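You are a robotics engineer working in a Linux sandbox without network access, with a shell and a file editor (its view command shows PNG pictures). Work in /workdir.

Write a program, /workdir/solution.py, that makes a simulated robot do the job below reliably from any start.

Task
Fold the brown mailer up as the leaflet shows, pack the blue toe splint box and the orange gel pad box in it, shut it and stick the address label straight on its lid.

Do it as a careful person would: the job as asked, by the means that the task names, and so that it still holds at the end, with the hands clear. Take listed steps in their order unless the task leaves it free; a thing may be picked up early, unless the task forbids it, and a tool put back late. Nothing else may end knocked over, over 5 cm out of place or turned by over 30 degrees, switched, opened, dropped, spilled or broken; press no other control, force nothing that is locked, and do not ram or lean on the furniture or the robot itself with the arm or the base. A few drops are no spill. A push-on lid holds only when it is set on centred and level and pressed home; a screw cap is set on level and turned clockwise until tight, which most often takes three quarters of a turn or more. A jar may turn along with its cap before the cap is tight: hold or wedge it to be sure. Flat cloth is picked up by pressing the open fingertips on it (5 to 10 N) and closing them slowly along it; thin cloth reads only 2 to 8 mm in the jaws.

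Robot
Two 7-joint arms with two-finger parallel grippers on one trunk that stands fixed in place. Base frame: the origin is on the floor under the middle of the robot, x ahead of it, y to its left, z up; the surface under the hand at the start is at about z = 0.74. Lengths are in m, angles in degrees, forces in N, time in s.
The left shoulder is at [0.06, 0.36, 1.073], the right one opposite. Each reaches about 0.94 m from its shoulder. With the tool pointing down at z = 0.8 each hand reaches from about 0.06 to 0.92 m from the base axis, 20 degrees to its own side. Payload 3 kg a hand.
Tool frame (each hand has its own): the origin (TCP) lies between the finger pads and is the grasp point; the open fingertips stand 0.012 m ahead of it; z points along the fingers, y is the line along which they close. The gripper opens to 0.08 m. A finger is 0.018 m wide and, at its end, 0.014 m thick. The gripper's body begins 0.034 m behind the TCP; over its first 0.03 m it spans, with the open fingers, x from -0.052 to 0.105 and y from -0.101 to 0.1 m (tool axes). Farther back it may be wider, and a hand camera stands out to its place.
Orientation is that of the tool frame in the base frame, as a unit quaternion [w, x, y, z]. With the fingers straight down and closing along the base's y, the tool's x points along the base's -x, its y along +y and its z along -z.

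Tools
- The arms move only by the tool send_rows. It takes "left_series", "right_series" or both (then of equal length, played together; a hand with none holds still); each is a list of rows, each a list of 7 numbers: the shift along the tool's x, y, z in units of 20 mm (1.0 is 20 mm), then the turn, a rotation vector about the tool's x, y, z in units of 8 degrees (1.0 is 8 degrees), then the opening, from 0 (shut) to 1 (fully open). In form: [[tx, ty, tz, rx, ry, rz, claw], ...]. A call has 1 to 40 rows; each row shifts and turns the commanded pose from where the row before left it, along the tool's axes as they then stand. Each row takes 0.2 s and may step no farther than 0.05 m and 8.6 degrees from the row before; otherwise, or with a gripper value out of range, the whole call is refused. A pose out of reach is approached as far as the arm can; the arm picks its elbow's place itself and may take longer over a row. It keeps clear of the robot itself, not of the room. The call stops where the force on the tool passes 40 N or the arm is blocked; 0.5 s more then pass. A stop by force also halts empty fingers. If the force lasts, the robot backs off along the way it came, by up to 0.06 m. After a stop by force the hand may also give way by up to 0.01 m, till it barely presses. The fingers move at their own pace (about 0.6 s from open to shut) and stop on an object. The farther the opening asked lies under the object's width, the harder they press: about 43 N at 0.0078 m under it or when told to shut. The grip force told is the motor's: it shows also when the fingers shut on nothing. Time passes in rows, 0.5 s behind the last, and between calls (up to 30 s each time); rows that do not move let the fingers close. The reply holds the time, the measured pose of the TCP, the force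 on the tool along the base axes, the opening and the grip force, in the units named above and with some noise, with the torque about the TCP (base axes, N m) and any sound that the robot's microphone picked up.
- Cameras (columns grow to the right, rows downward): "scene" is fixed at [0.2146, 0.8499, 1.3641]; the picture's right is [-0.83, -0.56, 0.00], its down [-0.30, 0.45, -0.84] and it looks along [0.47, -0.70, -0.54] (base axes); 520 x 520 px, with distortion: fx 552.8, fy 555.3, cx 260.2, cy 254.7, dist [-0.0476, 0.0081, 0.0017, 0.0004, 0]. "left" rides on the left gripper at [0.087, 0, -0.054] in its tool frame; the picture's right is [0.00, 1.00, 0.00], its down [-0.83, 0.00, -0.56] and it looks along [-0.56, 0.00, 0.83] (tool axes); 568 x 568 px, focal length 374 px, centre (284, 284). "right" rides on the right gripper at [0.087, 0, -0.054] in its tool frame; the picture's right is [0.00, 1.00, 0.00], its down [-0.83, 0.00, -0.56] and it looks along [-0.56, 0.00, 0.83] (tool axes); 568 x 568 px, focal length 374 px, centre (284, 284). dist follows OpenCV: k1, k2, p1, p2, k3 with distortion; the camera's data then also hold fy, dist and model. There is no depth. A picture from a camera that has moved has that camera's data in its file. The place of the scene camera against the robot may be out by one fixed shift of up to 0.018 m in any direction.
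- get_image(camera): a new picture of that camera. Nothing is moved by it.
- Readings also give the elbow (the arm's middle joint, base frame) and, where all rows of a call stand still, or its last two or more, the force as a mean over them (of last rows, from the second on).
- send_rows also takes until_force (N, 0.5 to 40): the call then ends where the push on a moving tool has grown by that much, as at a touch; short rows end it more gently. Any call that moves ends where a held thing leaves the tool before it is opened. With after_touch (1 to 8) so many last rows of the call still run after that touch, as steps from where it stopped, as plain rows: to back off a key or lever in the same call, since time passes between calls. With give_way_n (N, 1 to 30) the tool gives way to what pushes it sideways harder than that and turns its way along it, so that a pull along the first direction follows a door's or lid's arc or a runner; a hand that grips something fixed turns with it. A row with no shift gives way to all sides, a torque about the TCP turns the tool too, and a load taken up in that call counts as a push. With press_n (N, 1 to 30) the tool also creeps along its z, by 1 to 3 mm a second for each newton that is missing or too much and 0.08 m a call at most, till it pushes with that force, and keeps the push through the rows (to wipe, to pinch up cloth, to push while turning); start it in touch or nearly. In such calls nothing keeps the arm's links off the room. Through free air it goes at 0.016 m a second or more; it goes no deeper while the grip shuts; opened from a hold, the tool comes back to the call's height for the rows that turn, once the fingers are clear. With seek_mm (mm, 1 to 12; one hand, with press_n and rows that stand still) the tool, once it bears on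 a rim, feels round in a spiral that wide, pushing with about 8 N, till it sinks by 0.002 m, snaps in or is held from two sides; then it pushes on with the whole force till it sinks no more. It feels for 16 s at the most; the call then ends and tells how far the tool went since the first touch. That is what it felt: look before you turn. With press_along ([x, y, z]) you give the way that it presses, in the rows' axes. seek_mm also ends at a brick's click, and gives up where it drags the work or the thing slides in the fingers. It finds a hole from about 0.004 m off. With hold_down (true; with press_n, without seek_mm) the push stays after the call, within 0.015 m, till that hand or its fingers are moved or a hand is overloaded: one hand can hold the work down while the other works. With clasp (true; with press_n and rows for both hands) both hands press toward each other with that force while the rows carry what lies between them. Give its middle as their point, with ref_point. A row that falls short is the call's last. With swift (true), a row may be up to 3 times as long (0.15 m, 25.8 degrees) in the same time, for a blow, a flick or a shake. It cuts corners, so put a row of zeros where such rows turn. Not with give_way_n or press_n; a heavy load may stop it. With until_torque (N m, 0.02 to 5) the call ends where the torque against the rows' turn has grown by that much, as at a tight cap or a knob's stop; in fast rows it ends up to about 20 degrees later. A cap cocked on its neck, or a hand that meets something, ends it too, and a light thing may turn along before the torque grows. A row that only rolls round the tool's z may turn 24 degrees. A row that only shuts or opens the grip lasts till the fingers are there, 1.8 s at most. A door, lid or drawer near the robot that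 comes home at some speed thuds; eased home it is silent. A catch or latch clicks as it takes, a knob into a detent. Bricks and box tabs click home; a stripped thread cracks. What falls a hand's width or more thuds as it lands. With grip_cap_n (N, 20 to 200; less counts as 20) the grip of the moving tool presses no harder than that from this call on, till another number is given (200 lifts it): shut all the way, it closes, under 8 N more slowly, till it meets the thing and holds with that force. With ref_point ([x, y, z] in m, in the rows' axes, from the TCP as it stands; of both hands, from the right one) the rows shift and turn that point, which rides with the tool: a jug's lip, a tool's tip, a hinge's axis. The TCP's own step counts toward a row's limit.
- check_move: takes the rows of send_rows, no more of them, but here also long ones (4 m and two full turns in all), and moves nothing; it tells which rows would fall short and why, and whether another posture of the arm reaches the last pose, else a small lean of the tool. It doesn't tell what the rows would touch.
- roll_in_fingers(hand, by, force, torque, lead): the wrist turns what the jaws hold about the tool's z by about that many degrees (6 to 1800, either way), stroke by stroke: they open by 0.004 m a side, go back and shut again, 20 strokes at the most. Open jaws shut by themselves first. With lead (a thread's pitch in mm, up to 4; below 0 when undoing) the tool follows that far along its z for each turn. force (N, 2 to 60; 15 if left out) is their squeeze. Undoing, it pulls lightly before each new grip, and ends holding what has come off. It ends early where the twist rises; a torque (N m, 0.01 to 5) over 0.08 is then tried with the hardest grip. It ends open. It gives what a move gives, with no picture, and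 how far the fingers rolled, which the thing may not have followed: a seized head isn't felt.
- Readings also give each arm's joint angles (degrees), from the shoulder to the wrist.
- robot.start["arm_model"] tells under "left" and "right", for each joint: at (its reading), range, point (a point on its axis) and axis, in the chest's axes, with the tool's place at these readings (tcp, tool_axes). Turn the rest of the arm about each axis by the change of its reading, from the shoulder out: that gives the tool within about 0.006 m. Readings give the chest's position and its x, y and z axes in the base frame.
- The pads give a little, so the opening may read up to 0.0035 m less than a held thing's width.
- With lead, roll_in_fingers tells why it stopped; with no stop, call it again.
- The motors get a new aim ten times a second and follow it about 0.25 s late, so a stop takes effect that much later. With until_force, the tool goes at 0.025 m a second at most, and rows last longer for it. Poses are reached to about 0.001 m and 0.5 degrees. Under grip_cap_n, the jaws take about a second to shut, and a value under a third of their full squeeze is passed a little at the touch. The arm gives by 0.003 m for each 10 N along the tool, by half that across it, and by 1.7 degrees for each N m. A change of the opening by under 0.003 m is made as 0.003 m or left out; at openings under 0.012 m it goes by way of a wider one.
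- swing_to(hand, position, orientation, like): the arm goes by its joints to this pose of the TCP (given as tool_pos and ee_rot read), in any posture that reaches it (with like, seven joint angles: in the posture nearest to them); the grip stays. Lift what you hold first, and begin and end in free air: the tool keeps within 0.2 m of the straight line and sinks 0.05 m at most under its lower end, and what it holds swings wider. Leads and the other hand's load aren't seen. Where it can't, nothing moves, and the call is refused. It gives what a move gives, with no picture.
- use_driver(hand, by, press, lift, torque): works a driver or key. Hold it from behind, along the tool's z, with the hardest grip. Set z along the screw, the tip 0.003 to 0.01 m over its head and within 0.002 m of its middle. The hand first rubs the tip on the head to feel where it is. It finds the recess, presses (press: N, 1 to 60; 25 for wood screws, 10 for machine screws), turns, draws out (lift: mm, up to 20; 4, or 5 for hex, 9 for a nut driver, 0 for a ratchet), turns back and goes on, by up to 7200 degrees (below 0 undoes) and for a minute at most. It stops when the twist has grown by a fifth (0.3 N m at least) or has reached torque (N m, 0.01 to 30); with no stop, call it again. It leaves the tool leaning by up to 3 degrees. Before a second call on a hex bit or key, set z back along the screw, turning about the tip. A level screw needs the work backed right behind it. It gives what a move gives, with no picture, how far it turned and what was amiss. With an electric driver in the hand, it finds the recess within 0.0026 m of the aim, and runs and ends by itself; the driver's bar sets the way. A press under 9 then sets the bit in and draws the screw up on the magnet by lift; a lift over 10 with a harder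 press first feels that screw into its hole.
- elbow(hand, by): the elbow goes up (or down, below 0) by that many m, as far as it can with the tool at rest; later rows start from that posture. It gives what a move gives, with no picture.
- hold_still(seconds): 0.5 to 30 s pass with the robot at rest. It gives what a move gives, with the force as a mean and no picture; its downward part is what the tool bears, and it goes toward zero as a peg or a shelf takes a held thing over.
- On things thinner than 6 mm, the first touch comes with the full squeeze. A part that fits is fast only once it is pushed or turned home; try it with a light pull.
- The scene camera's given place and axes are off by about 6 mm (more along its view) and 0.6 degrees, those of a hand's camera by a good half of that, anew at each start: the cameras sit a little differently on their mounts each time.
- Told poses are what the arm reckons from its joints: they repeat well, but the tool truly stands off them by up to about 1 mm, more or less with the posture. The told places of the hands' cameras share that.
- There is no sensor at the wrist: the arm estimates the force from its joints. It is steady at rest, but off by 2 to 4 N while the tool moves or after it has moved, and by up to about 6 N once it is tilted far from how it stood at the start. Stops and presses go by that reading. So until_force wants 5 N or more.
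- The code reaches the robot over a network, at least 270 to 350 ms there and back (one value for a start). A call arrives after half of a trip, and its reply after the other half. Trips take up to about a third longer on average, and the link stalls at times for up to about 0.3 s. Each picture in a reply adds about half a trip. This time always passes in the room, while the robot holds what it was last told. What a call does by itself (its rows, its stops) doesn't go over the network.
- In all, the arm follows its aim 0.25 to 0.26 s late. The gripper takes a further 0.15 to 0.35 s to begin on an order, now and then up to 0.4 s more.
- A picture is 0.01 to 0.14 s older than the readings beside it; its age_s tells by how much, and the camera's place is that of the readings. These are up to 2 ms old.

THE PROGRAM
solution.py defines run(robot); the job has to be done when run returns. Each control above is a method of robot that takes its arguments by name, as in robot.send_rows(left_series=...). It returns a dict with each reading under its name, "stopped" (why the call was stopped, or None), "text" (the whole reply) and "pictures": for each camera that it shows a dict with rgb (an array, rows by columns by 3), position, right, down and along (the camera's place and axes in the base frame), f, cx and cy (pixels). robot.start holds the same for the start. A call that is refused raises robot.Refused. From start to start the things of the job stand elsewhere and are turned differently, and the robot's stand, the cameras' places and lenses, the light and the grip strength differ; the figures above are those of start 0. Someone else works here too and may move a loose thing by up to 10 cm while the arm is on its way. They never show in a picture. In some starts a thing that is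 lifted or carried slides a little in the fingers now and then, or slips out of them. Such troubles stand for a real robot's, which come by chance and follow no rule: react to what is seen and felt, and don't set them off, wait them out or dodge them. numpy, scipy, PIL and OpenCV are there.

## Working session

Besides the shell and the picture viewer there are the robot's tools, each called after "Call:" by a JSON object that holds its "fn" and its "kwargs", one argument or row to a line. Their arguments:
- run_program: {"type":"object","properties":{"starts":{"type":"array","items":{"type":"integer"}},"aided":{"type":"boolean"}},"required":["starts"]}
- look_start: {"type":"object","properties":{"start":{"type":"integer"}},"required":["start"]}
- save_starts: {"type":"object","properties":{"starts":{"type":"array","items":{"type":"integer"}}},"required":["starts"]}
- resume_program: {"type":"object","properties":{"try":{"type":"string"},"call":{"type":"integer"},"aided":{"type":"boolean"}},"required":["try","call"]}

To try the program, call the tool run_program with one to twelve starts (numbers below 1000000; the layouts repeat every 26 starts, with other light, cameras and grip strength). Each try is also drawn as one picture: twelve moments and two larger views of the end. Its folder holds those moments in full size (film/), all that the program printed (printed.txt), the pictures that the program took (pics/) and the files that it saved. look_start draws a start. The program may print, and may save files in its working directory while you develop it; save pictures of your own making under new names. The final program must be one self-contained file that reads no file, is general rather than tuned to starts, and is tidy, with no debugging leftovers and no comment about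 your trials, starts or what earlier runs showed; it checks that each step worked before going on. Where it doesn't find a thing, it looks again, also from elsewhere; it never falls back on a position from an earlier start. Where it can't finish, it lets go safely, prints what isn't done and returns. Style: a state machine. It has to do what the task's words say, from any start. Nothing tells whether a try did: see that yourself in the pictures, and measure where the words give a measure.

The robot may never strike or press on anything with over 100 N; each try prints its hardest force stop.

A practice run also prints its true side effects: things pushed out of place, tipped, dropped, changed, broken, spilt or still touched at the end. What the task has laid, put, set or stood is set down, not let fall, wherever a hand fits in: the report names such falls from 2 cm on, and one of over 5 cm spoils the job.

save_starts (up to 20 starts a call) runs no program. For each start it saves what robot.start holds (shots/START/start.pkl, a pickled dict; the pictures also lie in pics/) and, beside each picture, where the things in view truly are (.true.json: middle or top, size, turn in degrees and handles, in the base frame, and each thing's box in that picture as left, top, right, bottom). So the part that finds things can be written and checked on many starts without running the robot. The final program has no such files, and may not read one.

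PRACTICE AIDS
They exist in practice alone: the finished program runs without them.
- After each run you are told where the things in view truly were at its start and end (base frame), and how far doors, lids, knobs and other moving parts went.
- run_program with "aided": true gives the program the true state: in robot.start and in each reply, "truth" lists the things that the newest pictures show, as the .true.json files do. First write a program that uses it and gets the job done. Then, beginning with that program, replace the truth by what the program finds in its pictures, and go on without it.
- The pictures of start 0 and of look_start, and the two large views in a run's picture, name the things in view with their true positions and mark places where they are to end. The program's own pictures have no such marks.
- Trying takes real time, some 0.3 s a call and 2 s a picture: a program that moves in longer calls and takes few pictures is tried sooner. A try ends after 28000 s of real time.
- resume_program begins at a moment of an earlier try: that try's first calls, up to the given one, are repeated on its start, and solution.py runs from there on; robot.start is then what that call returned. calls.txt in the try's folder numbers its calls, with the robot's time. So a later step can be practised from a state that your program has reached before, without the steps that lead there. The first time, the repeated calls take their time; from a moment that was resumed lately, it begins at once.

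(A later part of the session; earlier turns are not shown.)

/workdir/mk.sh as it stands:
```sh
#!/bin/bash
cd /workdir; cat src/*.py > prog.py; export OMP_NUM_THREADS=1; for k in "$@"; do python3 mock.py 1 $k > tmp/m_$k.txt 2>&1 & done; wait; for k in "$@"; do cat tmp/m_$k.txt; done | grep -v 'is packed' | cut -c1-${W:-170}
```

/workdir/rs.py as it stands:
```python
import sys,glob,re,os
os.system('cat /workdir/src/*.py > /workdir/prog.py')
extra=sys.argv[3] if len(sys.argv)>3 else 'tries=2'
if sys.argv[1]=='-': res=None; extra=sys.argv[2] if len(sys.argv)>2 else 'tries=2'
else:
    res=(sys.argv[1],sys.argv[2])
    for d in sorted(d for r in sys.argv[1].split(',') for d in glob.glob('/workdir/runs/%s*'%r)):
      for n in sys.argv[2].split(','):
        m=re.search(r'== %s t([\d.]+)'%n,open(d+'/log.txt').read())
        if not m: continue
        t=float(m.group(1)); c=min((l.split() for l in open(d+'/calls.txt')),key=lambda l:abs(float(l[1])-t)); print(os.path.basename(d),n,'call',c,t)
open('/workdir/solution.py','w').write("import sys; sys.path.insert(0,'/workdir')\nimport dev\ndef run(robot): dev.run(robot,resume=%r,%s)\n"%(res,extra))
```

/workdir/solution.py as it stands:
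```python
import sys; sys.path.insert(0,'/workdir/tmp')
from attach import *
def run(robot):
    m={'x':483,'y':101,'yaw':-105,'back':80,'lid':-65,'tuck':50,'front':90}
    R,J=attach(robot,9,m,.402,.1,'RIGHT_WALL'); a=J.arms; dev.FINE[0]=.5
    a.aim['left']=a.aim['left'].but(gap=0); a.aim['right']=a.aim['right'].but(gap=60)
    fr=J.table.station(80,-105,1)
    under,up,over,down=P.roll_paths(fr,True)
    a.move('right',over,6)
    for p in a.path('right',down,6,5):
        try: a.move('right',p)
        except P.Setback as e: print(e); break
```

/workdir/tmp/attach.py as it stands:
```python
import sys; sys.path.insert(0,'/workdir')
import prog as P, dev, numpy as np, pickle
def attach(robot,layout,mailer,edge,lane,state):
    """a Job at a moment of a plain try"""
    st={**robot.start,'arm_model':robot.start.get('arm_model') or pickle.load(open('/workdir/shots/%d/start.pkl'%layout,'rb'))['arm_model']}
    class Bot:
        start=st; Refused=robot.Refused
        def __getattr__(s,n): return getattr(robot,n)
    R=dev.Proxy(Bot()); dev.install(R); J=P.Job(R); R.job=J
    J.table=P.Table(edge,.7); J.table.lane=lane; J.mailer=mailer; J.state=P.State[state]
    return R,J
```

Call:
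{"fn": "resume_program", "kwargs": {
  "try": "106_start9",
  "call": 270,
  "aided": true
}}

```text
start 9: the program ran to its end; ended at 674 s after 11 calls; force stops 0; side effects: parcel front is still touched; parcel right inner is still touched; picture: runs/108_start9/film.png
truly, at the start (base frame, m): brown mailer middle [0.536, 0.162, 0.741], turned -81.0 degrees; blue toe splint box middle [0.604, 0.457, 0.749], turned 46.0 degrees; brown mailer inside top [0.54, 0.163, 0.743], turned -81.0 degrees; orange gel pad box middle [0.804, 0.395, 0.748], turned 15.0 degrees; address label middle [0.719, -0.194, 0.815], turned -58.0 degrees; brown mailer left inner wall middle [0.507, 0.351, 0.741], turned to 0.0 degrees (shut 90.0, open 0.0); brown mailer left wall top middle [0.512, 0.318, 0.741], turned to 0.0 degrees (shut 90.0, open 0.0); brown mailer left outer wall middle [0.517, 0.285, 0.741], turned to -0.0 degrees (shut 90.0, open 0.0); brown mailer left back ear middle [0.603, 0.289, 0.741], turned to 0.0 degrees (shut 90.0, open 0.0); brown mailer left front ear middle [0.434, 0.263, 0.741], turned to -0.0 degrees (shut 90.0, open 0.0); brown mailer right inner wall middle [0.565, -0.027, 0.741], turned to 0.0 degrees (shut 90.0, open 0.0); brown mailer right wall top middle [0.56, 0.006, 0.741], turned to 0.0 degrees (shut 90.0, open 0.0); brown mailer right outer wall middle [0.555, 0.04, 0.741], turned to -0.0 degrees (shut 90.0, open 0.0); brown mailer right back ear middle [0.638, 0.062, 0.741], turned to 0.0 degrees (shut 90.0, open 0.0); brown mailer left lid wing middle [0.691, 0.292, 0.741], turned to 0.0 degrees (shut 90.0, open 0.0); label feeder middle [0.755, -0.172, 0.777], turned -58.0 degrees
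truly, at the end (base frame, m): brown mailer middle [0.482, 0.1, 0.742], turned -105.0 degrees; blue toe splint box middle [0.616, 0.46, 0.749], turned 180.0 degrees; orange gel pad box middle [0.804, 0.395, 0.748], turned 15.0 degrees; address label middle [0.719, -0.194, 0.815], turned -58.0 degrees; brown mailer right outer wall middle [0.458, 0.009, 0.773], turned to 89.1 degrees (shut 90.0, open 0.0); brown mailer right inner wall middle [0.462, 0.026, 0.78], turned to 105.7 degrees (shut 90.0, open 0.0); brown mailer right wall top middle [0.458, 0.012, 0.805], turned to 51.7 degrees (shut 90.0, open 0.0); brown mailer right front ear middle [0.428, 0.021, 0.772], turned to 89.5 degrees (shut 90.0, open 0.0); brown mailer left front ear middle [0.475, 0.197, 0.772], turned to 86.6 degrees (shut 90.0, open 0.0); brown mailer right back ear middle [0.495, 0.003, 0.775], turned to 89.2 degrees (shut 90.0, open 0.0); brown mailer front wall middle [0.427, 0.115, 0.773], turned to 89.4 degrees (shut 90.0, open 0.0); brown mailer left outer wall middle [0.514, 0.22, 0.742], turned to 0.1 degrees (shut 90.0, open 0.0); brown mailer left back ear middle [0.544, 0.181, 0.775], turned to 79.8 degrees (shut 90.0, open 0.0); brown mailer back wall middle [0.543, 0.084, 0.771], turned to 78.2 degrees (shut 90.0, open 0.0); brown mailer right lid wing middle [0.574, -0.011, 0.836], turned to 86.8 degrees (shut 90.0, open 0.0); brown mailer lid middle [0.601, 0.068, 0.814], turned to -64.4 degrees (shut 90.0, open 0.0)
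truly, parts that move: brown mailer left inner wall turns from 90 (shut) to 0 (open) degrees: 0 at the start, 0 to 0 on the way, 0 at the end; brown mailer left wall top turns from 90 (shut) to 0 (open) degrees: 0 at the start, 0 to 0 on the way, -0 at the end; brown mailer left outer wall turns from 90 (shut) to 0 (open) degrees: -0 at the start, -0 to 0.1 on the way, 0.1 at the end; brown mailer left back ear turns from 90 (shut) to 0 (open) degrees: 0 at the start, 0 to 79.8 on the way, 79.8 at the end; brown mailer left front ear turns from 90 (shut) to 0 (open) degrees: -0 at the start, -0 to 86.6 on the way, 86.6 at the end; brown mailer right inner wall turns from 90 (shut) to 0 (open) degrees: 0 at the start, 0 to 105.7 on the way, 105.7 at the end; brown mailer right wall top turns from 90 (shut) to 0 (open) degrees: 0 at the start, 0 to 52.6 on the way, 51.7 at the end; brown mailer right outer wall turns from 90 (shut) to 0 (open) degrees: -0 at the start, -0 to 89.1 on the way, 89.1 at the end
```

```bash
cd /workdir && cut -c1-200 runs/108_start9/trace.txt
```

```text
 659.5  R1 (74 -7 64) F(1 -1 -1) g60.1 J44,26,1,128,113,19,-48 front=89.2 back=77.2 Rfear=89.1 Rbear=88.2 Rwing=86.8 Router=85.4 Rtop=34.3 Rinner=51.3 Lfear=86.6 Lbear=79.8 M(483 102 -105 t1)
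 661.1  R1 (73 -7 60) F(-0 -1 -1) g57.0 Rtop=35.7 Rinner=53.3
 662.1  R1 (73 -7 55) F(1 -1 1) g57.0 J46,27,3,127,90,11,-24 Router=84.0 Rtop=39.8 Rinner=58.4
 663.7  R1 (73 -7 51) F(0 -1 1) g53.0 J50,28,-0,128,74,10,-8 Router=85.0 Rtop=42.7 Rinner=63.1
 665.2  R1 (74 -7 45) F(1 -1 0) g50.4 J56,28,-7,129,60,12,7 Rbear=87.6 Router=83.3 Rtop=47.7 Rinner=69.3
 666.8  R1 (75 -7 42) F(1 -1 1) g44.4 Rbear=88.3 Router=85.8 Rtop=49.0 Rinner=75.6
 667.9  R1 (77 -7 39) F(0 -0 2) g42.7 J67,31,-19,127,43,20,25 Router=86.8 Rtop=47.1 Rinner=84.1
 669.4  R1 (80 -7 35) F(-1 -0 1) g39.6 Rbear=88.9 Router=87.9 Rtop=48.5 Rinner=91.1 M(482 102 -105 t1)
 671.0  R1 (84 -7 32) F(-3 -1 1) g37.0 back=77.7 Router=88.6 Rtop=52.6 Rinner=96.1 M(482 101 -105 t1)
 672.0  R1 (87 -7 31) F(-4 -2 1) g37.2 Rinner=100.0
 673.7  R1 (90 -7 30) F(-6 -2 3) g34.8 Router=89.1 Rtop=51.8 Rinner=105.5 M(482 100 -105 t0)
```

```bash
cd /workdir && python3 rs.py 100_start9 RIGHT_WALL "tries=4,until='PACK_BLUE',setup='nolatch'"
```

```text
100_start9 RIGHT_WALL call ['231', '581.0', 's', 'swing_to'] 581.0
```

Call:
{"fn": "resume_program", "kwargs": {
  "try": "100_start9",
  "call": 231,
  "aided": true
}}

```text
start 9: the program ran to its end; ended at 842 s after 127 calls; force stops 0; side effects: none; picture: runs/109_start9/film.png
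truly, at the start (base frame, m): brown mailer middle [0.536, 0.162, 0.741], turned -81.0 degrees; blue toe splint box middle [0.604, 0.457, 0.749], turned 46.0 degrees; brown mailer inside top [0.54, 0.163, 0.743], turned -81.0 degrees; orange gel pad box middle [0.804, 0.395, 0.748], turned 15.0 degrees; address label middle [0.719, -0.194, 0.815], turned -58.0 degrees; brown mailer left inner wall middle [0.507, 0.351, 0.741], turned to 0.0 degrees (shut 90.0, open 0.0); brown mailer left wall top middle [0.512, 0.318, 0.741], turned to 0.0 degrees (shut 90.0, open 0.0); brown mailer left outer wall middle [0.517, 0.285, 0.741], turned to -0.0 degrees (shut 90.0, open 0.0); brown mailer left back ear middle [0.603, 0.289, 0.741], turned to 0.0 degrees (shut 90.0, open 0.0); brown mailer left front ear middle [0.434, 0.263, 0.741], turned to -0.0 degrees (shut 90.0, open 0.0); brown mailer right inner wall middle [0.565, -0.027, 0.741], turned to 0.0 degrees (shut 90.0, open 0.0); brown mailer right wall top middle [0.56, 0.006, 0.741], turned to 0.0 degrees (shut 90.0, open 0.0); brown mailer right outer wall middle [0.555, 0.04, 0.741], turned to -0.0 degrees (shut 90.0, open 0.0); brown mailer right back ear middle [0.638, 0.062, 0.741], turned to 0.0 degrees (shut 90.0, open 0.0); brown mailer left lid wing middle [0.691, 0.292, 0.741], turned to 0.0 degrees (shut 90.0, open 0.0); label feeder middle [0.755, -0.172, 0.777], turned -58.0 degrees
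truly, at the end (base frame, m): brown mailer middle [0.427, -0.011, 0.741], turned -90.0 degrees; blue toe splint box middle [0.616, 0.46, 0.749], turned 180.0 degrees; brown mailer inside top [0.431, -0.011, 0.743], turned -90.0 degrees; orange gel pad box middle [0.804, 0.395, 0.748], turned 15.0 degrees; address label middle [0.719, -0.194, 0.815], turned -58.0 degrees; brown mailer right lid wing middle [0.526, -0.094, 0.845], turned to 86.7 degrees (shut 90.0, open 0.0); brown mailer left lid wing middle [0.527, 0.072, 0.845], turned to 86.7 degrees (shut 90.0, open 0.0); brown mailer right wall top middle [0.426, -0.101, 0.803], turned to 87.4 degrees (shut 90.0, open 0.0); brown mailer left wall top middle [0.427, 0.08, 0.803], turned to 88.6 degrees (shut 90.0, open 0.0); brown mailer right back ear middle [0.458, -0.101, 0.771], turned to 89.5 degrees (shut 90.0, open 0.0); brown mailer left back ear middle [0.459, 0.079, 0.771], turned to 89.5 degrees (shut 90.0, open 0.0); brown mailer right outer wall middle [0.426, -0.104, 0.772], turned to 89.5 degrees (shut 90.0, open 0.0); brown mailer left outer wall middle [0.427, 0.083, 0.772], turned to 89.5 degrees (shut 90.0, open 0.0); brown mailer right inner wall middle [0.426, -0.097, 0.773], turned to 91.9 degrees (shut 90.0, open 0.0); brown mailer left inner wall middle [0.427, 0.076, 0.773], turned to 90.7 degrees (shut 90.0, open 0.0); brown mailer tuck flap middle [0.593, -0.011, 0.87], turned to 50.1 degrees (shut 90.0, open 0.0)
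truly, parts that move: brown mailer left inner wall turns from 90 (shut) to 0 (open) degrees: 0 at the start, 0 to 107.4 on the way, 90.7 at the end; brown mailer left wall top turns from 90 (shut) to 0 (open) degrees: 0 at the start, 0 to 99 on the way, 88.6 at the end; brown mailer left outer wall turns from 90 (shut) to 0 (open) degrees: -0 at the start, -0 to 90.4 on the way, 89.5 at the end; brown mailer left back ear turns from 90 (shut) to 0 (open) degrees: 0 at the start, 0 to 90 on the way, 89.5 at the end; brown mailer left front ear turns from 90 (shut) to 0 (open) degrees: -0 at the start, -0 to 90 on the way, 89.5 at the end; brown mailer right inner wall turns from 90 (shut) to 0 (open) degrees: 0 at the start, 0 to 124.1 on the way, 91.9 at the end; brown mailer right wall top turns from 90 (shut) to 0 (open) degrees: 0 at the start, -0.1 to 88.7 on the way, 87.4 at the end; brown mailer right outer wall turns from 90 (shut) to 0 (open) degrees: -0 at the start, -0 to 90.5 on the way, 89.5 at the end
Could not roll the right wall in: forced for the test.
Could not roll the left wall in: forced for the test.
```

```bash
cd /workdir && cut -c1-190 runs/109_start9/trace.txt | sed -n '24,140p'
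```

```text
 623.8  L6 (-82 -57 201) F(-0 -0 2) g29.7 J-25,-13,42,149,42,49,-120
## == RIGHT_WALL1 t623.8 real 115 
 625.8  L2 (-82 -57 201) F(-0 -0 2) g79.9 R2 (90 -7 200) F(-0 -1 0) g80.1
 628.0  L0 (-212 -7 270) F(-1 0 1) g79.9 J7,-9,-0,137,-0,53,-84
 631.8  R0 (213 107 270) F(0 -1 -0) g80.1 J44,-1,-18,128,-1,53,-64
##   632 track l2,r3 q1.00 0.3s (483 101 -105.5) e(1.6 -0.1 -0.5) Router 49/49 Rtop 29/33 Rinner 56/52
 635.0  R0 (212 109 270) F(0 -1 -0) g80.1
 637.7  L0 (-77 -60 168) F(-0 1 3) g79.9 J-24,-7,42,150,42,42,-121
 639.4  L4 (-77 -61 75) F(1 -0 2) g33.7 J-22,13,41,150,37,22,-122
##   639 track r4 q0.99 0.2s (483 100 -105.4) e(2.2 -0.8 -0.4)
 641.7  L4 (-60 -56 33) F(0 1 2) g33.7
 643.8  L3 (-60 -56 33) F(0 1 2) g2.9 front=90 M(482 103 -106 t0)
 645.2  L2 (-58 -58 32) F(0 0 5) g2.9 M(482 102 -105 t0)
 648.9  R0 (224 -6 120) F(-1 -1 -0) g80.1 J45,2,-13,153,101,25,-47
 650.5  R1 (224 -6 91) F(-0 -0 -1) g60.1
 652.5  R6 (223 -6 64) F(1 -1 -0) g60.1 J39,13,-7,149,113,28,-61
 654.2  R4 (183 -7 63) F(0 -1 -0) g60.1
 655.2  R1 (158 -6 64) F(1 -0 -1) g60.1
 659.1  R15 (71 -6 63) F(1 0 -1) g60.3 J45,26,0,128,112,19,-48 back=77 Rfear=89 Rbear=89 Router=87 M(482 103 -105 t0)
 662.1  R10 (87 -7 30) F(-6 -1 4) g34.3 J74,34,-27,125,33,28,36 Router=89 Rtop=51 Rinner=103 M(481 100 -106 t0)
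 663.1  R1 (87 -3 28) F(-5 -3 5) g34.1 Rinner=106 M(482 100 -105 t0)
 664.6  R1 (88 -2 27) F(-1 -2 3) g9.0 Router=90 Rtop=54 Rinner=124 M(482 102 -105 t0)
 671.5 wait L0 (-60 -56 32) F(2 1 4) g2.9 back=81 Rtop=57 Rinner=122
 673.2  R1 (89 -2 26) F(-2 -1 -0) g16.1 Rtop=54 Rinner=120
 675.3  R4 (89 -2 26) F(-3 -0 -0) g9.5 Rtop=58 M(482 101 -105 t0)
 676.6  R2 (88 -2 24) F(-2 -2 6) g9.2 Rtop=60 M(482 102 -105 t0)
 677.7  R1 (88 -2 21) F(-1 -2 6) g9.2
 678.7  R1 (88 -1 20) F(1 -1 12) g9.2
 679.8  R1 (88 -1 21) F(3 -3 18) g9.2 Rtop=62 Rinner=118
 680.8  R1 (88 -1 20) F(5 -5 25) g9.5 Rtop=65 Rinner=114
 681.9  R1 (88 -1 20) F(7 -5 30) g9.9 Rtop=68 Rinner=111
 683.0  R1 (88 -1 20) F(6 -5 29) g9.9 back=82 Rtop=70 Rinner=109
 684.0  R1 (88 -1 20) F(7 -6 30) g10.1 Rtop=72 Rinner=107
 686.9 wait L0 (-60 -57 33) F(-3 0 4) g2.9 R0 (88 -1 19) F(3 -3 27) g9.9 Rtop=80 Rinner=99 M(482 103 -105 t0)
##   687 TEXT heard: click, click
 688.5  R4 (89 -2 20) F(-2 -0 -2) g9.5 back=88 M(481 101 -106 t0)
 690.0  R1 (89 -2 21) F(-1 -1 -0) g33.4 M(482 102 -105 t0)
 691.8  R5 (87 -2 18) F(0 -3 17) g33.4 Rtop=86 Rinner=95
 693.1  R2 (87 -2 18) F(2 -4 23) g33.4 Rtop=89 Rinner=92
 697.0 wait R0 (87 -2 18) F(2 -4 23) g33.4
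 698.2  R2 (89 -2 20) F(-2 -1 -0) g33.4
 702.0  R14 (166 -2 120) F(-1 -1 0) g33.4 J82,12,-42,141,16,30,42
 704.0  R3 (166 -2 178) F(-0 0 0) g79.9 J85,2,-46,140,3,39,52
 707.8  R0 (212 107 270) F(0 -2 1) g79.9 J34,-1,-8,128,0,54,-64
 709.4  L1 (-60 -57 32) F(1 0 2) g33.9
 711.7  L7 (-78 -57 145) F(-0 1 1) g33.9 J-13,-3,38,152,4,30,-84
 713.6  L2 (-79 -57 168) F(0 1 2) g80.1 R2 (212 107 270) F(0 -2 0) g79.9
 716.4  L0 (-212 -7 270) F(1 1 1) g80.1 J7,-9,-1,137,-0,52,-84
##   716 track l5,r6 q0.99 0.4s (483 102 -105.5) e(1.1 -0.3 -0.5) Router 90/90? Rtop 99/88 Rinner 87/92?
## == LEFT_WALL t716.4 real 425 
 720.5  R0 (77 -61 197) F(0 -0 0) g79.9 J45,2,5,143,30,17,-51
 722.5  R5 (76 -61 74) F(-0 -1 1) g33.9 J34,22,21,138,56,1,-78
##   722 track l7 q0.98 0.2s (483 102 -105.4) e(1.3 -0.2 -0.4) Rtop 99/88
 724.9  R4 (59 -57 32) F(-1 -1 -0) g33.9
 726.7  R3 (59 -57 33) F(-1 -1 -0) g2.9 M(483 101 -106 t0)
 729.6  R10 (195 -63 33) F(-1 -1 3) g2.9 J-11,31,54,152,53,-8,-108 M(427 -11 -90 t1)
 733.5  L0 (-257 -50 120) F(0 -0 3) g80.1 J7,-11,10,168,76,28,-40
 735.2  L4 (-256 -51 7) F(1 1 3) g25.3 J8,17,9,155,108,24,-77
 738.0  L7 (-254 -52 -23) F(1 0 2) g19.1
 739.3  L2 (-234 -52 -23) F(-3 1 2) g18.9 J11,25,9,151,120,22,-84 M(427 -12 -90 t1)
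 743.4  L16 (-127 -9 87) F(-1 -0 4) g49.9 J14,9,16,150,84,28,-50 Lfear=89 Lbear=89 Louter=85 Ltop=7 Linner=6 M(427 -10 -90 t0)
 745.4  L6 (-100 -9 78) F(-2 1 5) g49.9 Louter=90 Ltop=23 Linner=13 M(427 -11 -90 t1)
 750.2  L15 (-89 -6 28) F(2 2 3) g34.1 J45,21,-5,144,8,15,32 Ltop=99 Linner=60 M(426 -10 -90 t1)
## 750 PRINT Could not roll the left wall in: forced for the test.
 751.2  L1 (-89 -6 28) F(2 2 1) g34.1 front=91
 753.3  L6 (-90 -7 88) F(0 1 2) g33.9 Lfear=88 Lbear=86 Louter=58 Ltop=62 Linner=33 M(427 -11 -90 t1)
 754.8  R1 (59 -57 33) F(1 -0 -0) g29.7 Louter=56 M(426 -10 -90 t0)
 756.6  R5 (83 -56 88) F(-0 -1 0) g29.7 J-20,11,62,156,62,8,-110 Louter=51 Ltop=54 Linner=30
 758.7  L6 (-90 -6 200) F(0 1 1) g33.9 J46,-5,-8,144,-1,41,38
 760.7  R6 (82 -57 200) F(0 -2 1) g29.7 J-16,-27,55,157,64,44,-102
## == LEFT_WALL1 t760.7 real 572 
 762.8  L2 (-90 -6 200) F(-1 0 1) g80.1 R2 (82 -57 200) F(0 -2 1) g79.9
 766.4  L0 (-220 53 270) F(0 -1 1) g80.1 J20,-14,-1,142,0,52,-70 lid=-66
 769.1  R0 (220 53 270) F(-0 -1 1) g79.9 J17,-15,0,143,0,52,-73
##   769 track l8,r9 q0.99 0.4s (428 -11 -90.0) e(1.6 -0.8 -0.0) Lbear 72/85 Rtop 99/88 Louter 50/51 Ltop 35/54 Linner 51/30
 773.7  R0 (77 -61 186) F(-0 -1 -1) g79.9 J-20,-26,61,157,68,43,-104
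 775.5  R4 (76 -60 74) F(-1 -2 -1) g33.9 J-22,18,64,157,50,0,-102
##   776 track l10 q0.99 0.2s (428 -10 -90.0) e(1.6 -0.5 0.0) Rtop 99/88 Linner 49/30
 777.9  R4 (59 -56 32) F(1 -1 -0) g33.9
 779.8  R3 (59 -56 32) F(1 -1 -0) g2.9 M(428 -11 -90 t0)
 781.0  R2 (59 -57 33) F(0 -0 -1) g2.9 M(427 -10 -90 t0)
 784.0  L0 (-224 -6 120) F(-0 -0 4) g80.1 J16,-1,-4,156,71,40,-51
 785.5  L1 (-224 -6 91) F(1 -0 3) g60.1 M(427 -11 -90 t0)
 787.6  L6 (-224 -6 63) F(1 0 4) g60.1
 789.3  L4 (-183 -7 63) F(1 1 3) g60.1 J19,12,0,151,86,35,-61
 790.3  L1 (-158 -6 63) F(1 0 3) g60.1 M(427 -10 -90 t0)
 794.1  L15 (-71 -6 63) F(-0 1 3) g60.1 Lfear=90 Lbear=90 Louter=90 M(427 -11 -90 t0)
 797.7  L10 (-89 -6 27) F(2 -0 2) g34.1 J51,22,-10,144,14,15,28 Ltop=98 Linner=60 M(427 -10 -90 t0)
 798.8  L1 (-89 -2 26) F(2 0 3) g34.1 Linner=62 M(427 -11 -90 t0)
 800.2  L1 (-89 -2 27) F(0 2 6) g9.2 Ltop=73 Linner=107
 807.1 wait L0 (-90 -2 27) F(0 2 6) g9.2
 808.3  L1 (-90 -2 25) F(0 0 2) g16.3 Ltop=76 Linner=103
 810.2  L4 (-90 -2 25) F(-1 0 2) g9.5 Ltop=78
 811.4  L2 (-89 -2 22) F(-1 2 7) g9.7 Ltop=80 Linner=100
##   811 TEXT heard: click, click
 812.5  L1 (-90 -2 22) F(-1 0 6) g9.5
 814.2  L1 (-90 -2 22) F(-0 1 2) g33.4
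 816.1  L5 (-88 -1 18) F(-1 -3 20) g33.4 Ltop=90 Linner=91
 817.1  L1 (-88 -1 18) F(-2 -3 26) g33.4
 821.0 wait L0 (-88 -1 18) F(-2 -3 26) g33.4
 822.3  L2 (-90 -3 19) F(-0 -0 1) g33.4
 826.0  L14 (-167 -2 121) F(-0 0 1) g33.4 J48,1,-19,153,-0,26,29 M(427 -10 -90 t0)
 828.2  L4 (-167 -2 187) F(0 0 1) g80.1 J47,-10,-18,152,-6,38,33 M(427 -11 -90 t0)
 831.8  L0 (-220 53 270) F(-0 -0 1) g80.1 J20,-14,-0,142,0,52,-70 back=89 M(427 -10 -90 t0)
 833.4  R1 (59 -57 33) F(-0 0 0) g33.9 M(427 -11 -90 t0)
 835.9  R8 (79 -56 174) F(1 -1 -0) g33.9 J-15,-15,59,152,22,38,-64
 837.9  L2 (-220 53 270) F(1 1 2) g80.1 R2 (78 -57 188) F(0 -1 -0) g80.1
 840.6  R0 (220 53 270) F(0 -0 1) g80.1 J17,-15,0,143,0,52,-73
##   841 track l11,r12 q0.99 0.5s (429 -11 -90.4) e(1.6 0.2 -0.4) Lbear 79/90 Rtop 100/87 Louter 88/90 Ltop 105/89 Linner 81/91
## == PACK_BLUE t840.6 real 847 
## END t840.6 real 847 front=90 back=89 lid=-67 tuck=50 Rfear=90 Rbear=90 Rwing=87 Router=90 Rtop=87 Rinner=92 Lfear=90 Lbear=90 Lwing=87 Louter=90 Ltop=89 Linner=91
```

```bash
cd /workdir && cat src/*.py > prog.py && ./mk.sh 9 1 2>&1 | tail -8; awk 'length>120' prog.py | wc -l; python3 -m pyflakes prog.py 2>/dev/null; cp prog.py solution.py; cp prog.py tmp/prog_110.py; python3 -c "
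for l,k in zip((5,20,22,23,24,2,3,6,7,10,13,14),(1001,1043,1087,1129,1171,1213,1259,1301,1361,1409,1453,1499)): print(26*k+l,end=', ')"
```

```text
    latched = self.latch(hand, frame)
  File "/workdir/prog.py", line 1598, in latch
    self.enclose(hand, wall_pose(frame, 26, gap))
    ~~~~~~~~~~~~^^^^^^^^^^^^^^^^^^^^^^^^^^^^^^^^^
  File "/workdir/prog.py", line 1616, in enclose
    if self.arms.reply[hand + '_grasp_force'] < 12:
       ~~~~~~~~~~~~~~~^^^^^^^^^^^^^^^^^^^^^^^
KeyError: 'right_grasp_force'
0
26031, 27138, 28284, 29377, 30470, 31540, 32737, 33832, 35393, 36644, 37791, 38988, 
```

```bash
cd /workdir && grep -n "_opening" mock.py | cut -c1-220
```

```text
19:            r[h+'_opening']=max(s.g[h]*.08,.047 if h=='left' and st in('CLEAR','PACK_BLUE','PACK_ORANGE') else .009 if st=='SHUT' and abs(s.R[h][2,2])<.8 else .003)
```

```bash
cd /workdir && sed -i "19s/^\( *\)r\[h+'_opening'\]/\1r[h+'_grasp_force']=3; r[h+'_opening']/" mock.py && ./mk.sh 9 1 2>&1 | tail -8 | cut -c1-200; cmp prog.py solution.py
```

```text
     RIGHT_WALL AA 55 r.bump/w L-15,23,37,149,38,14,-123 R79,25,-34,128,26,33,40 560
     PACK_BLUE left lid 6 fing+ 699
     PACK_ORANGE left lid 6 fing+ 730
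     SHUT AA 53 l.body/w L8,8,13,141,63,35,-35 R29,46,5,98,78,35,-124 789
     LABEL right lid 4 pad+ 879
     DAB sw right low -22 pad- 926
     DAB sw right lid 7 body 926
     DAB sw right feeder 27 cam 926
```

Call:
{"fn": "run_program", "kwargs": {
  "starts": [26031,27138,28284,29377,30470,31540,32737,33832,35393,36644,37791,38988],
  "aided": false
}}

```text
start 26031: the program ran to its end; ended at 1034 s after 450 calls; force stops 1, the hardest at 40 N; side effects: none; picture: runs/110_start26031/film.png
truly, at the start (base frame, m): brown mailer middle [0.534, 0.105, 0.741], turned -126.0 degrees; blue toe splint box middle [0.542, 0.38, 0.749], turned -178.0 degrees; brown mailer inside top [0.537, 0.103, 0.743], turned -126.0 degrees; orange gel pad box middle [0.688, 0.383, 0.748], turned -164.0 degrees; address label middle [0.567, -0.317, 0.815], turned -54.0 degrees; brown mailer right wall top middle [0.442, -0.023, 0.741], turned to 0.0 degrees (shut 90.0, open 0.0); brown mailer right back ear middle [0.536, -0.038, 0.741], turned to 0.0 degrees (shut 90.0, open 0.0); brown mailer right inner wall middle [0.422, -0.05, 0.741], turned to 0.0 degrees (shut 90.0, open 0.0); brown mailer right outer wall middle [0.461, 0.005, 0.741], turned to -0.0 degrees (shut 90.0, open 0.0); brown mailer right lid wing middle [0.613, -0.081, 0.741], turned to 0.0 degrees (shut 90.0, open 0.0); brown mailer right front ear middle [0.397, 0.062, 0.741], turned to -0.0 degrees (shut 90.0, open 0.0); brown mailer left front ear middle [0.532, 0.248, 0.741], turned to -0.0 degrees (shut 90.0, open 0.0); brown mailer back wall middle [0.605, 0.054, 0.741], turned to -0.0 degrees (shut 90.0, open 0.0); brown mailer front wall middle [0.464, 0.156, 0.741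], turned to 0.0 degrees (shut 90.0, open 0.0); brown mailer lid middle [0.674, 0.004, 0.741], turned to -0.0 degrees (shut 90.0, open 0.0); label feeder middle [0.602, -0.292, 0.777], turned -54.0 degrees
truly, at the end (base frame, m): brown mailer middle [0.526, 0.095, 0.741], turned 1.0 degrees; address label middle [0.526, 0.097, 0.802], turned 0.0 degrees; brown mailer front wall middle [0.526, 0.038, 0.772], turned to 89.3 degrees (shut 90.0, open 0.0); brown mailer tuck flap middle [0.526, 0.041, 0.771], turned to 88.2 degrees (shut 90.0, open 0.0); brown mailer lid middle [0.526, 0.096, 0.8], turned to 91.3 degrees (shut 90.0, open 0.0); brown mailer left wall top middle [0.435, 0.094, 0.803], turned to 88.1 degrees (shut 90.0, open 0.0); brown mailer right wall top middle [0.616, 0.096, 0.803], turned to 85.9 degrees (shut 90.0, open 0.0); brown mailer left lid wing middle [0.443, 0.095, 0.778], turned to 89.0 degrees (shut 90.0, open 0.0); brown mailer right lid wing middle [0.608, 0.097, 0.778], turned to 89.0 degrees (shut 90.0, open 0.0); brown mailer left inner wall middle [0.439, 0.094, 0.773], turned to 91.2 degrees (shut 90.0, open 0.0); brown mailer right inner wall middle [0.612, 0.096, 0.773], turned to 93.4 degrees (shut 90.0, open 0.0); brown mailer left outer wall middle [0.432, 0.094, 0.772], turned to 89.5 degrees (shut 90.0, open 0.0); brown mailer right outer wall middle [0.619, 0.096, 0.772], turned to 89.6 degrees (shut 90.0, open 0.0); brown mailer back wall middle [0.525, 0.151, 0.772], turned to 91.1 degrees (shut 90.0, open 0.0); label feeder middle [0.602, -0.292, 0.777], turned -54.0 degrees
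truly, parts that move: brown mailer right wall top turns from 90 (shut) to 0 (open) degrees: 0 at the start, -0.1 to 88.9 on the way, 85.9 at the end; brown mailer right back ear turns from 90 (shut) to 0 (open) degrees: 0 at the start, -71.9 to 133.3 on the way, 89.5 at the end; brown mailer right inner wall turns from 90 (shut) to 0 (open) degrees: 0 at the start, 0 to 121.4 on the way, 93.4 at the end; brown mailer right outer wall turns from 90 (shut) to 0 (open) degrees: -0 at the start, -0 to 90.4 on the way, 89.6 at the end; brown mailer right lid wing turns from 90 (shut) to 0 (open) degrees: 0 at the start, 0 to 148.7 on the way, 89 at the end; brown mailer right front ear turns from 90 (shut) to 0 (open) degrees: -0 at the start, -0 to 150.3 on the way, 89.5 at the end; brown mailer left front ear turns from 90 (shut) to 0 (open) degrees: -0 at the start, -0 to 150.9 on the way, 89.5 at the end; brown mailer back wall turns from 90 (shut) to 0 (open) degrees: -0 at the start, -0.1 to 159 on the way, 91.1 at the end
Could not crease the wings of the lid: a hand was stopped by force.
The mailer is packed, shut and labelled.

start 27138: the program ran to its end; ended at 1019 s after 460 calls; force stops 0; side effects: none; picture: runs/110_start27138/film.png
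truly, at the start (base frame, m): brown mailer middle [0.681, -0.003, 0.741], turned 49.0 degrees; blue toe splint box middle [0.545, 0.347, 0.749], turned -179.0 degrees; brown mailer inside top [0.678, 0.0, 0.743], turned 49.0 degrees; orange gel pad box middle [0.728, 0.365, 0.748], turned 76.0 degrees; address label middle [0.535, -0.34, 0.815], turned -98.0 degrees; brown mailer left inner wall middle [0.557, -0.148, 0.741], turned to 0.0 degrees (shut 90.0, open 0.0); brown mailer left wall top middle [0.578, -0.123, 0.741], turned to 0.0 degrees (shut 90.0, open 0.0); label feeder middle [0.577, -0.346, 0.777], turned -98.0 degrees; brown mailer left outer wall middle [0.6, -0.097, 0.741], turned to -0.0 degrees (shut 90.0, open 0.0); brown mailer left front ear middle [0.671, -0.146, 0.741], turned to -0.0 degrees (shut 90.0, open 0.0); brown mailer left back ear middle [0.541, -0.034, 0.741], turned to 0.0 degrees (shut 90.0, open 0.0); brown mailer right lid wing middle [0.618, 0.189, 0.741], turned to 0.0 degrees (shut 90.0, open 0.0); brown mailer front wall middle [0.747, -0.059, 0.741], turned to 0.0 degrees (shut 90.0, open 0.0); brown mailer tuck flap middle [0.488, 0.163, 0.741], turned to -0.0 degrees (shut 90.0, open 0.0); brown mailer left lid wing middle [0.482, 0.031, 0.741], turned to 0.0 degrees (shut 90.0, open 0.0); brown mailer back wall middle [0.615, 0.054, 0.741], turned to -0.0 degrees (shut 90.0, open 0.0)
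truly, at the end (base frame, m): address label middle [0.524, 0.097, 0.802], turned 1.0 degrees; brown mailer front wall middle [0.524, 0.038, 0.772], turned to 89.2 degrees (shut 90.0, open 0.0); brown mailer tuck flap middle [0.524, 0.041, 0.771], turned to 88.3 degrees (shut 90.0, open 0.0); brown mailer lid middle [0.524, 0.095, 0.8], turned to 91.3 degrees (shut 90.0, open 0.0); brown mailer left wall top middle [0.434, 0.094, 0.803], turned to 88.6 degrees (shut 90.0, open 0.0); brown mailer right wall top middle [0.614, 0.095, 0.803], turned to 85.5 degrees (shut 90.0, open 0.0); brown mailer left lid wing middle [0.441, 0.095, 0.778], turned to 89.0 degrees (shut 90.0, open 0.0); brown mailer right lid wing middle [0.606, 0.096, 0.778], turned to 89.0 degrees (shut 90.0, open 0.0); brown mailer left inner wall middle [0.437, 0.094, 0.773], turned to 90.7 degrees (shut 90.0, open 0.0); brown mailer right inner wall middle [0.61, 0.095, 0.773], turned to 93.8 degrees (shut 90.0, open 0.0); brown mailer left outer wall middle [0.43, 0.094, 0.772], turned to 89.5 degrees (shut 90.0, open 0.0); brown mailer right outer wall middle [0.617, 0.095, 0.772], turned to 89.6 degrees (shut 90.0, open 0.0); brown mailer back wall middle [0.523, 0.15, 0.772], turned to 91.2 degrees (shut 90.0, open 0.0); label feeder middle [0.577, -0.346, 0.777], turned -98.0 degrees
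truly, parts that move: brown mailer left inner wall turns from 90 (shut) to 0 (open) degrees: 0 at the start, 0 to 107.7 on the way, 90.7 at the end; brown mailer left wall top turns from 90 (shut) to 0 (open) degrees: 0 at the start, 0 to 99.1 on the way, 88.6 at the end; brown mailer left outer wall turns from 90 (shut) to 0 (open) degrees: -0 at the start, -0.3 to 90.4 on the way, 89.5 at the end; brown mailer left front ear turns from 90 (shut) to 0 (open) degrees: -0 at the start, -0 to 150.7 on the way, 89.5 at the end; brown mailer left back ear turns from 90 (shut) to 0 (open) degrees: 0 at the start, -72.2 to 137.9 on the way, 89.5 at the end; brown mailer right lid wing turns from 90 (shut) to 0 (open) degrees: 0 at the start, 0 to 149.4 on the way, 89 at the end; brown mailer front wall turns from 90 (shut) to 0 (open) degrees: 0 at the start, 0 to 131.9 on the way, 89.2 at the end; brown mailer tuck flap turns from 90 (shut) to 0 (open) degrees: -0 at the start, -0 to 161.2 on the way, 88.3 at the end
Could not move the two boxes out of the way: the orange box has moved.
The mailer is packed, shut and labelled.

start 28284: the program ran to its end; ended at 1046 s after 475 calls; force stops 0; side effects: none; picture: runs/110_start28284/film.png
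truly, at the start (base frame, m): brown mailer middle [0.572, 0.144, 0.741], turned -91.0 degrees; blue toe splint box middle [0.761, 0.371, 0.749], turned -3.0 degrees; brown mailer inside top [0.576, 0.144, 0.743], turned -91.0 degrees; orange gel pad box middle [0.634, 0.514, 0.748], turned 160.0 degrees; address label middle [0.712, -0.131, 0.815], turned -108.0 degrees; brown mailer right wall top middle [0.569, -0.013, 0.741], turned to 0.0 degrees (shut 90.0, open 0.0); brown mailer right outer wall middle [0.57, 0.02, 0.741], turned to -0.0 degrees (shut 90.0, open 0.0); brown mailer right inner wall middle [0.568, -0.047, 0.741], turned to 0.0 degrees (shut 90.0, open 0.0); brown mailer right back ear middle [0.655, 0.028, 0.741], turned to 0.0 degrees (shut 90.0, open 0.0); brown mailer right front ear middle [0.484, 0.032, 0.741], turned to -0.0 degrees (shut 90.0, open 0.0); label feeder middle [0.753, -0.145, 0.777], turned -108.0 degrees; brown mailer right lid wing middle [0.743, 0.036, 0.741], turned to 0.0 degrees (shut 90.0, open 0.0); brown mailer back wall middle [0.66, 0.142, 0.741], turned to -0.0 degrees (shut 90.0, open 0.0); brown mailer left front ear middle [0.489, 0.261, 0.741], turned to -0.0 degrees (shut 90.0, open 0.0); brown mailer front wall middle [0.486, 0.146, 0.741], turned to 0.0 degrees (shut 90.0, open 0.0); brown mailer lid middle [0.745, 0.141, 0.741], turned to -0.0 degrees (shut 90.0, open 0.0)
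truly, at the end (base frame, m): brown mailer middle [0.573, 0.189, 0.741], turned 1.0 degrees; address label middle [0.574, 0.192, 0.802], turned 1.0 degrees; brown mailer front wall middle [0.575, 0.132, 0.772], turned to 89.3 degrees (shut 90.0, open 0.0); brown mailer tuck flap middle [0.574, 0.135, 0.771], turned to 88.2 degrees (shut 90.0, open 0.0); brown mailer lid middle [0.573, 0.19, 0.8], turned to 91.3 degrees (shut 90.0, open 0.0); brown mailer left wall top middle [0.483, 0.187, 0.803], turned to 89.2 degrees (shut 90.0, open 0.0); brown mailer right wall top middle [0.663, 0.191, 0.803], turned to 85.7 degrees (shut 90.0, open 0.0); brown mailer left lid wing middle [0.491, 0.188, 0.778], turned to 89.0 degrees (shut 90.0, open 0.0); brown mailer right lid wing middle [0.656, 0.192, 0.778], turned to 89.0 degrees (shut 90.0, open 0.0); brown mailer left inner wall middle [0.487, 0.187, 0.773], turned to 90.1 degrees (shut 90.0, open 0.0); brown mailer left outer wall middle [0.48, 0.187, 0.772], turned to 89.5 degrees (shut 90.0, open 0.0); brown mailer right inner wall middle [0.66, 0.191, 0.773], turned to 93.6 degrees (shut 90.0, open 0.0); brown mailer right outer wall middle [0.667, 0.191, 0.772], turned to 89.6 degrees (shut 90.0, open 0.0); brown mailer back wall middle [0.572, 0.245, 0.772], turned to 91.1 degrees (shut 90.0, open 0.0); label feeder middle [0.753, -0.145, 0.777], turned -108.0 degrees
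truly, parts that move: brown mailer right wall top turns from 90 (shut) to 0 (open) degrees: 0 at the start, 0 to 88.7 on the way, 85.7 at the end; brown mailer right outer wall turns from 90 (shut) to 0 (open) degrees: -0 at the start, -0 to 90.5 on the way, 89.6 at the end; brown mailer right inner wall turns from 90 (shut) to 0 (open) degrees: 0 at the start, 0 to 122.9 on the way, 93.6 at the end; brown mailer right back ear turns from 90 (shut) to 0 (open) degrees: 0 at the start, -71.5 to 132.1 on the way, 89.5 at the end; brown mailer right front ear turns from 90 (shut) to 0 (open) degrees: -0 at the start, -0 to 147.6 on the way, 89.5 at the end; brown mailer right lid wing turns from 90 (shut) to 0 (open) degrees: 0 at the start, 0 to 149.1 on the way, 89 at the end; brown mailer back wall turns from 90 (shut) to 0 (open) degrees: -0 at the start, -0 to 158.8 on the way, 91.1 at the end; brown mailer left front ear turns from 90 (shut) to 0 (open) degrees: -0 at the start, -0 to 147.7 on the way, 89.5 at the end
The mailer is packed, shut and labelled.

start 29377: the program ran to its end; ended at 1010 s after 447 calls; force stops 0; side effects: none; picture: runs/110_start29377/film.png
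truly, at the start (base frame, m): brown mailer middle [0.512, 0.023, 0.741], turned -101.0 degrees; blue toe splint box middle [0.651, 0.37, 0.749], turned 89.0 degrees; brown mailer inside top [0.516, 0.022, 0.743], turned -101.0 degrees; orange gel pad box middle [0.71, 0.248, 0.748], turned 145.0 degrees; address label middle [0.636, -0.355, 0.815], turned -58.0 degrees; brown mailer left inner wall middle [0.549, 0.211, 0.741], turned to 0.0 degrees (shut 90.0, open 0.0); brown mailer left wall top middle [0.542, 0.178, 0.741], turned to 0.0 degrees (shut 90.0, open 0.0); brown mailer right back ear middle [0.574, -0.106, 0.741], turned to 0.0 degrees (shut 90.0, open 0.0); brown mailer right wall top middle [0.482, -0.132, 0.741], turned to 0.0 degrees (shut 90.0, open 0.0); brown mailer right inner wall middle [0.475, -0.165, 0.741], turned to 0.0 degrees (shut 90.0, open 0.0); brown mailer left outer wall middle [0.536, 0.145, 0.741], turned to -0.0 degrees (shut 90.0, open 0.0); brown mailer right outer wall middle [0.488, -0.099, 0.741], turned to -0.0 degrees (shut 90.0, open 0.0); brown mailer left back ear middle [0.618, 0.119, 0.741], turned to 0.0 degrees (shut 90.0, open 0.0); brown mailer right lid wing middle [0.662, -0.113, 0.741], turned to 0.0 degrees (shut 90.0, open 0.0); brown mailer left front ear middle [0.45, 0.152, 0.741], turned to -0.0 degrees (shut 90.0, open 0.0); label feeder middle [0.673, -0.332, 0.777], turned -58.0 degrees
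truly, at the end (base frame, m): address label middle [0.524, 0.099, 0.802], turned 0.0 degrees; brown mailer front wall middle [0.525, 0.041, 0.772], turned to 89.3 degrees (shut 90.0, open 0.0); brown mailer tuck flap middle [0.525, 0.044, 0.771], turned to 88.2 degrees (shut 90.0, open 0.0); brown mailer lid middle [0.524, 0.098, 0.8], turned to 91.3 degrees (shut 90.0, open 0.0); brown mailer left wall top middle [0.434, 0.097, 0.803], turned to 88.4 degrees (shut 90.0, open 0.0); brown mailer right wall top middle [0.614, 0.098, 0.803], turned to 86.5 degrees (shut 90.0, open 0.0); brown mailer left lid wing middle [0.442, 0.098, 0.778], turned to 89.0 degrees (shut 90.0, open 0.0); brown mailer right lid wing middle [0.607, 0.099, 0.778], turned to 89.0 degrees (shut 90.0, open 0.0); brown mailer left inner wall middle [0.438, 0.097, 0.773], turned to 91.0 degrees (shut 90.0, open 0.0); brown mailer right inner wall middle [0.611, 0.098, 0.773], turned to 92.8 degrees (shut 90.0, open 0.0); brown mailer left outer wall middle [0.431, 0.097, 0.772], turned to 89.5 degrees (shut 90.0, open 0.0); brown mailer right outer wall middle [0.618, 0.098, 0.772], turned to 89.6 degrees (shut 90.0, open 0.0); brown mailer back wall middle [0.524, 0.153, 0.772], turned to 91.1 degrees (shut 90.0, open 0.0); label feeder middle [0.673, -0.332, 0.777], turned -58.0 degrees
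truly, parts that move: brown mailer left inner wall turns from 90 (shut) to 0 (open) degrees: 0 at the start, 0 to 107.8 on the way, 91 at the end; brown mailer left wall top turns from 90 (shut) to 0 (open) degrees: 0 at the start, 0 to 98.7 on the way, 88.4 at the end; brown mailer right back ear turns from 90 (shut) to 0 (open) degrees: 0 at the start, -74 to 133.1 on the way, 89.5 at the end; brown mailer right wall top turns from 90 (shut) to 0 (open) degrees: 0 at the start, 0 to 89.4 on the way, 86.5 at the end; brown mailer right inner wall turns from 90 (shut) to 0 (open) degrees: 0 at the start, 0 to 120.6 on the way, 92.8 at the end; brown mailer left outer wall turns from 90 (shut) to 0 (open) degrees: -0 at the start, -0.5 to 90.4 on the way, 89.5 at the end; brown mailer right outer wall turns from 90 (shut) to 0 (open) degrees: -0 at the start, -0 to 90.4 on the way, 89.6 at the end; brown mailer left back ear turns from 90 (shut) to 0 (open) degrees: 0 at the start, -74 to 140.3 on the way, 89.5 at the end
The mailer is packed, shut and labelled.

start 30470: the program ran to its end; ended at 1056 s after 471 calls; force stops 0; side effects: none; picture: runs/110_start30470/film.png
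truly, at the start (base frame, m): brown mailer middle [0.566, 0.088, 0.741], turned 154.0 degrees; blue toe splint box middle [0.471, 0.337, 0.749], turned -108.0 degrees; brown mailer inside top [0.564, 0.085, 0.743], turned 154.0 degrees; orange gel pad box middle [0.755, 0.283, 0.748], turned -23.0 degrees; address label middle [0.531, -0.343, 0.815], turned -117.0 degrees; brown mailer tuck flap middle [0.453, -0.14, 0.741], turned to -0.0 degrees (shut 90.0, open 0.0); brown mailer lid middle [0.489, -0.066, 0.741], turned to -0.0 degrees (shut 90.0, open 0.0); brown mailer left lid wing middle [0.583, -0.113, 0.741], turned to 0.0 degrees (shut 90.0, open 0.0); brown mailer right front ear middle [0.501, 0.216, 0.741], turned to -0.0 degrees (shut 90.0, open 0.0); brown mailer right inner wall middle [0.395, 0.173, 0.741], turned to -0.0 degrees (shut 90.0, open 0.0); brown mailer right wall top middle [0.424, 0.158, 0.741], turned to -0.0 degrees (shut 90.0, open 0.0); brown mailer right outer wall middle [0.455, 0.143, 0.741], turned to -0.0 degrees (shut 90.0, open 0.0); brown mailer back wall middle [0.527, 0.01, 0.741], turned to -0.0 degrees (shut 90.0, open 0.0); brown mailer right lid wing middle [0.395, -0.021, 0.741], turned to 0.0 degrees (shut 90.0, open 0.0); brown mailer left back ear middle [0.631, -0.04, 0.741], turned to 0.0 degrees (shut 90.0, open 0.0); brown mailer front wall middle [0.604, 0.166, 0.741], turned to 0.0 degrees (shut 90.0, open 0.0)
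truly, at the end (base frame, m): brown mailer middle [0.526, 0.099, 0.741], turned 1.0 degrees; address label middle [0.527, 0.1, 0.802], turned 0.0 degrees; brown mailer front wall middle [0.526, 0.042, 0.772], turned to 89.3 degrees (shut 90.0, open 0.0); brown mailer tuck flap middle [0.526, 0.045, 0.771], turned to 88.2 degrees (shut 90.0, open 0.0); brown mailer lid middle [0.526, 0.099, 0.8], turned to 91.4 degrees (shut 90.0, open 0.0); brown mailer left wall top middle [0.436, 0.098, 0.803], turned to 89.5 degrees (shut 90.0, open 0.0); brown mailer right wall top middle [0.616, 0.1, 0.803], turned to 85.7 degrees (shut 90.0, open 0.0); brown mailer left lid wing middle [0.444, 0.099, 0.778], turned to 89.0 degrees (shut 90.0, open 0.0); brown mailer right lid wing middle [0.608, 0.101, 0.778], turned to 89.0 degrees (shut 90.0, open 0.0); brown mailer left inner wall middle [0.44, 0.098, 0.773], turned to 89.8 degrees (shut 90.0, open 0.0); brown mailer right inner wall middle [0.612, 0.1, 0.773], turned to 93.6 degrees (shut 90.0, open 0.0); brown mailer left outer wall middle [0.432, 0.098, 0.772], turned to 89.5 degrees (shut 90.0, open 0.0); brown mailer right outer wall middle [0.619, 0.1, 0.772], turned to 89.6 degrees (shut 90.0, open 0.0); brown mailer back wall middle [0.525, 0.155, 0.772], turned to 91.0 degrees (shut 90.0, open 0.0); label feeder middle [0.569, -0.362, 0.777], turned -117.0 degrees
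truly, parts that move: brown mailer tuck flap turns from 90 (shut) to 0 (open) degrees: -0 at the start, -0 to 161.4 on the way, 88.2 at the end; brown mailer lid turns from 90 (shut) to 0 (open) degrees: -0 at the start, -113.6 to 91.4 on the way, 91.4 at the end; brown mailer left lid wing turns from 90 (shut) to 0 (open) degrees: 0 at the start, 0 to 149.9 on the way, 89 at the end; brown mailer right front ear turns from 90 (shut) to 0 (open) degrees: -0 at the start, -0 to 147.8 on the way, 89.5 at the end; brown mailer right inner wall turns from 90 (shut) to 0 (open) degrees: -0 at the start, -0 to 122 on the way, 93.6 at the end; brown mailer right wall top turns from 90 (shut) to 0 (open) degrees: -0 at the start, -0.1 to 89 on the way, 85.7 at the end; brown mailer right outer wall turns from 90 (shut) to 0 (open) degrees: -0 at the start, -0 to 90.4 on the way, 89.6 at the end; brown mailer back wall turns from 90 (shut) to 0 (open) degrees: -0 at the start, -0 to 159.3 on the way, 91 at the end
Could not pack the toe splint box: the blue box slipped out of the fingers.
The mailer is packed, shut and labelled.

start 31540: the program ran to its end; ended at 977 s after 439 calls; force stops 0; side effects: none; picture: runs/110_start31540/film.png
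truly, at the start (base frame, m): brown mailer middle [0.518, 0.1, 0.741], turned -105.0 degrees; blue toe splint box middle [0.509, 0.435, 0.749], turned -101.0 degrees; brown mailer inside top [0.522, 0.099, 0.743], turned -105.0 degrees; orange gel pad box middle [0.677, 0.452, 0.748], turned 94.0 degrees; address label middle [0.557, -0.3, 0.815], turned -86.0 degrees; brown mailer right wall top middle [0.477, -0.052, 0.741], turned to 0.0 degrees (shut 90.0, open 0.0); brown mailer right inner wall middle [0.468, -0.084, 0.741], turned to 0.0 degrees (shut 90.0, open 0.0); brown mailer right outer wall middle [0.486, -0.019, 0.741], turned to -0.0 degrees (shut 90.0, open 0.0); brown mailer right back ear middle [0.571, -0.033, 0.741], turned to 0.0 degrees (shut 90.0, open 0.0); brown mailer right front ear middle [0.405, 0.012, 0.741], turned to -0.0 degrees (shut 90.0, open 0.0); brown mailer left inner wall middle [0.568, 0.285, 0.741], turned to 0.0 degrees (shut 90.0, open 0.0); brown mailer left front ear middle [0.466, 0.234, 0.741], turned to -0.0 degrees (shut 90.0, open 0.0); brown mailer left wall top middle [0.56, 0.253, 0.741], turned to 0.0 degrees (shut 90.0, open 0.0); brown mailer left outer wall middle [0.551, 0.22, 0.741], turned to -0.0 degrees (shut 90.0, open 0.0); brown mailer right lid wing middle [0.658, -0.046, 0.741], turned to 0.0 degrees (shut 90.0, open 0.0); brown mailer back wall middle [0.602, 0.078, 0.741], turned to -0.0 degrees (shut 90.0, open 0.0)
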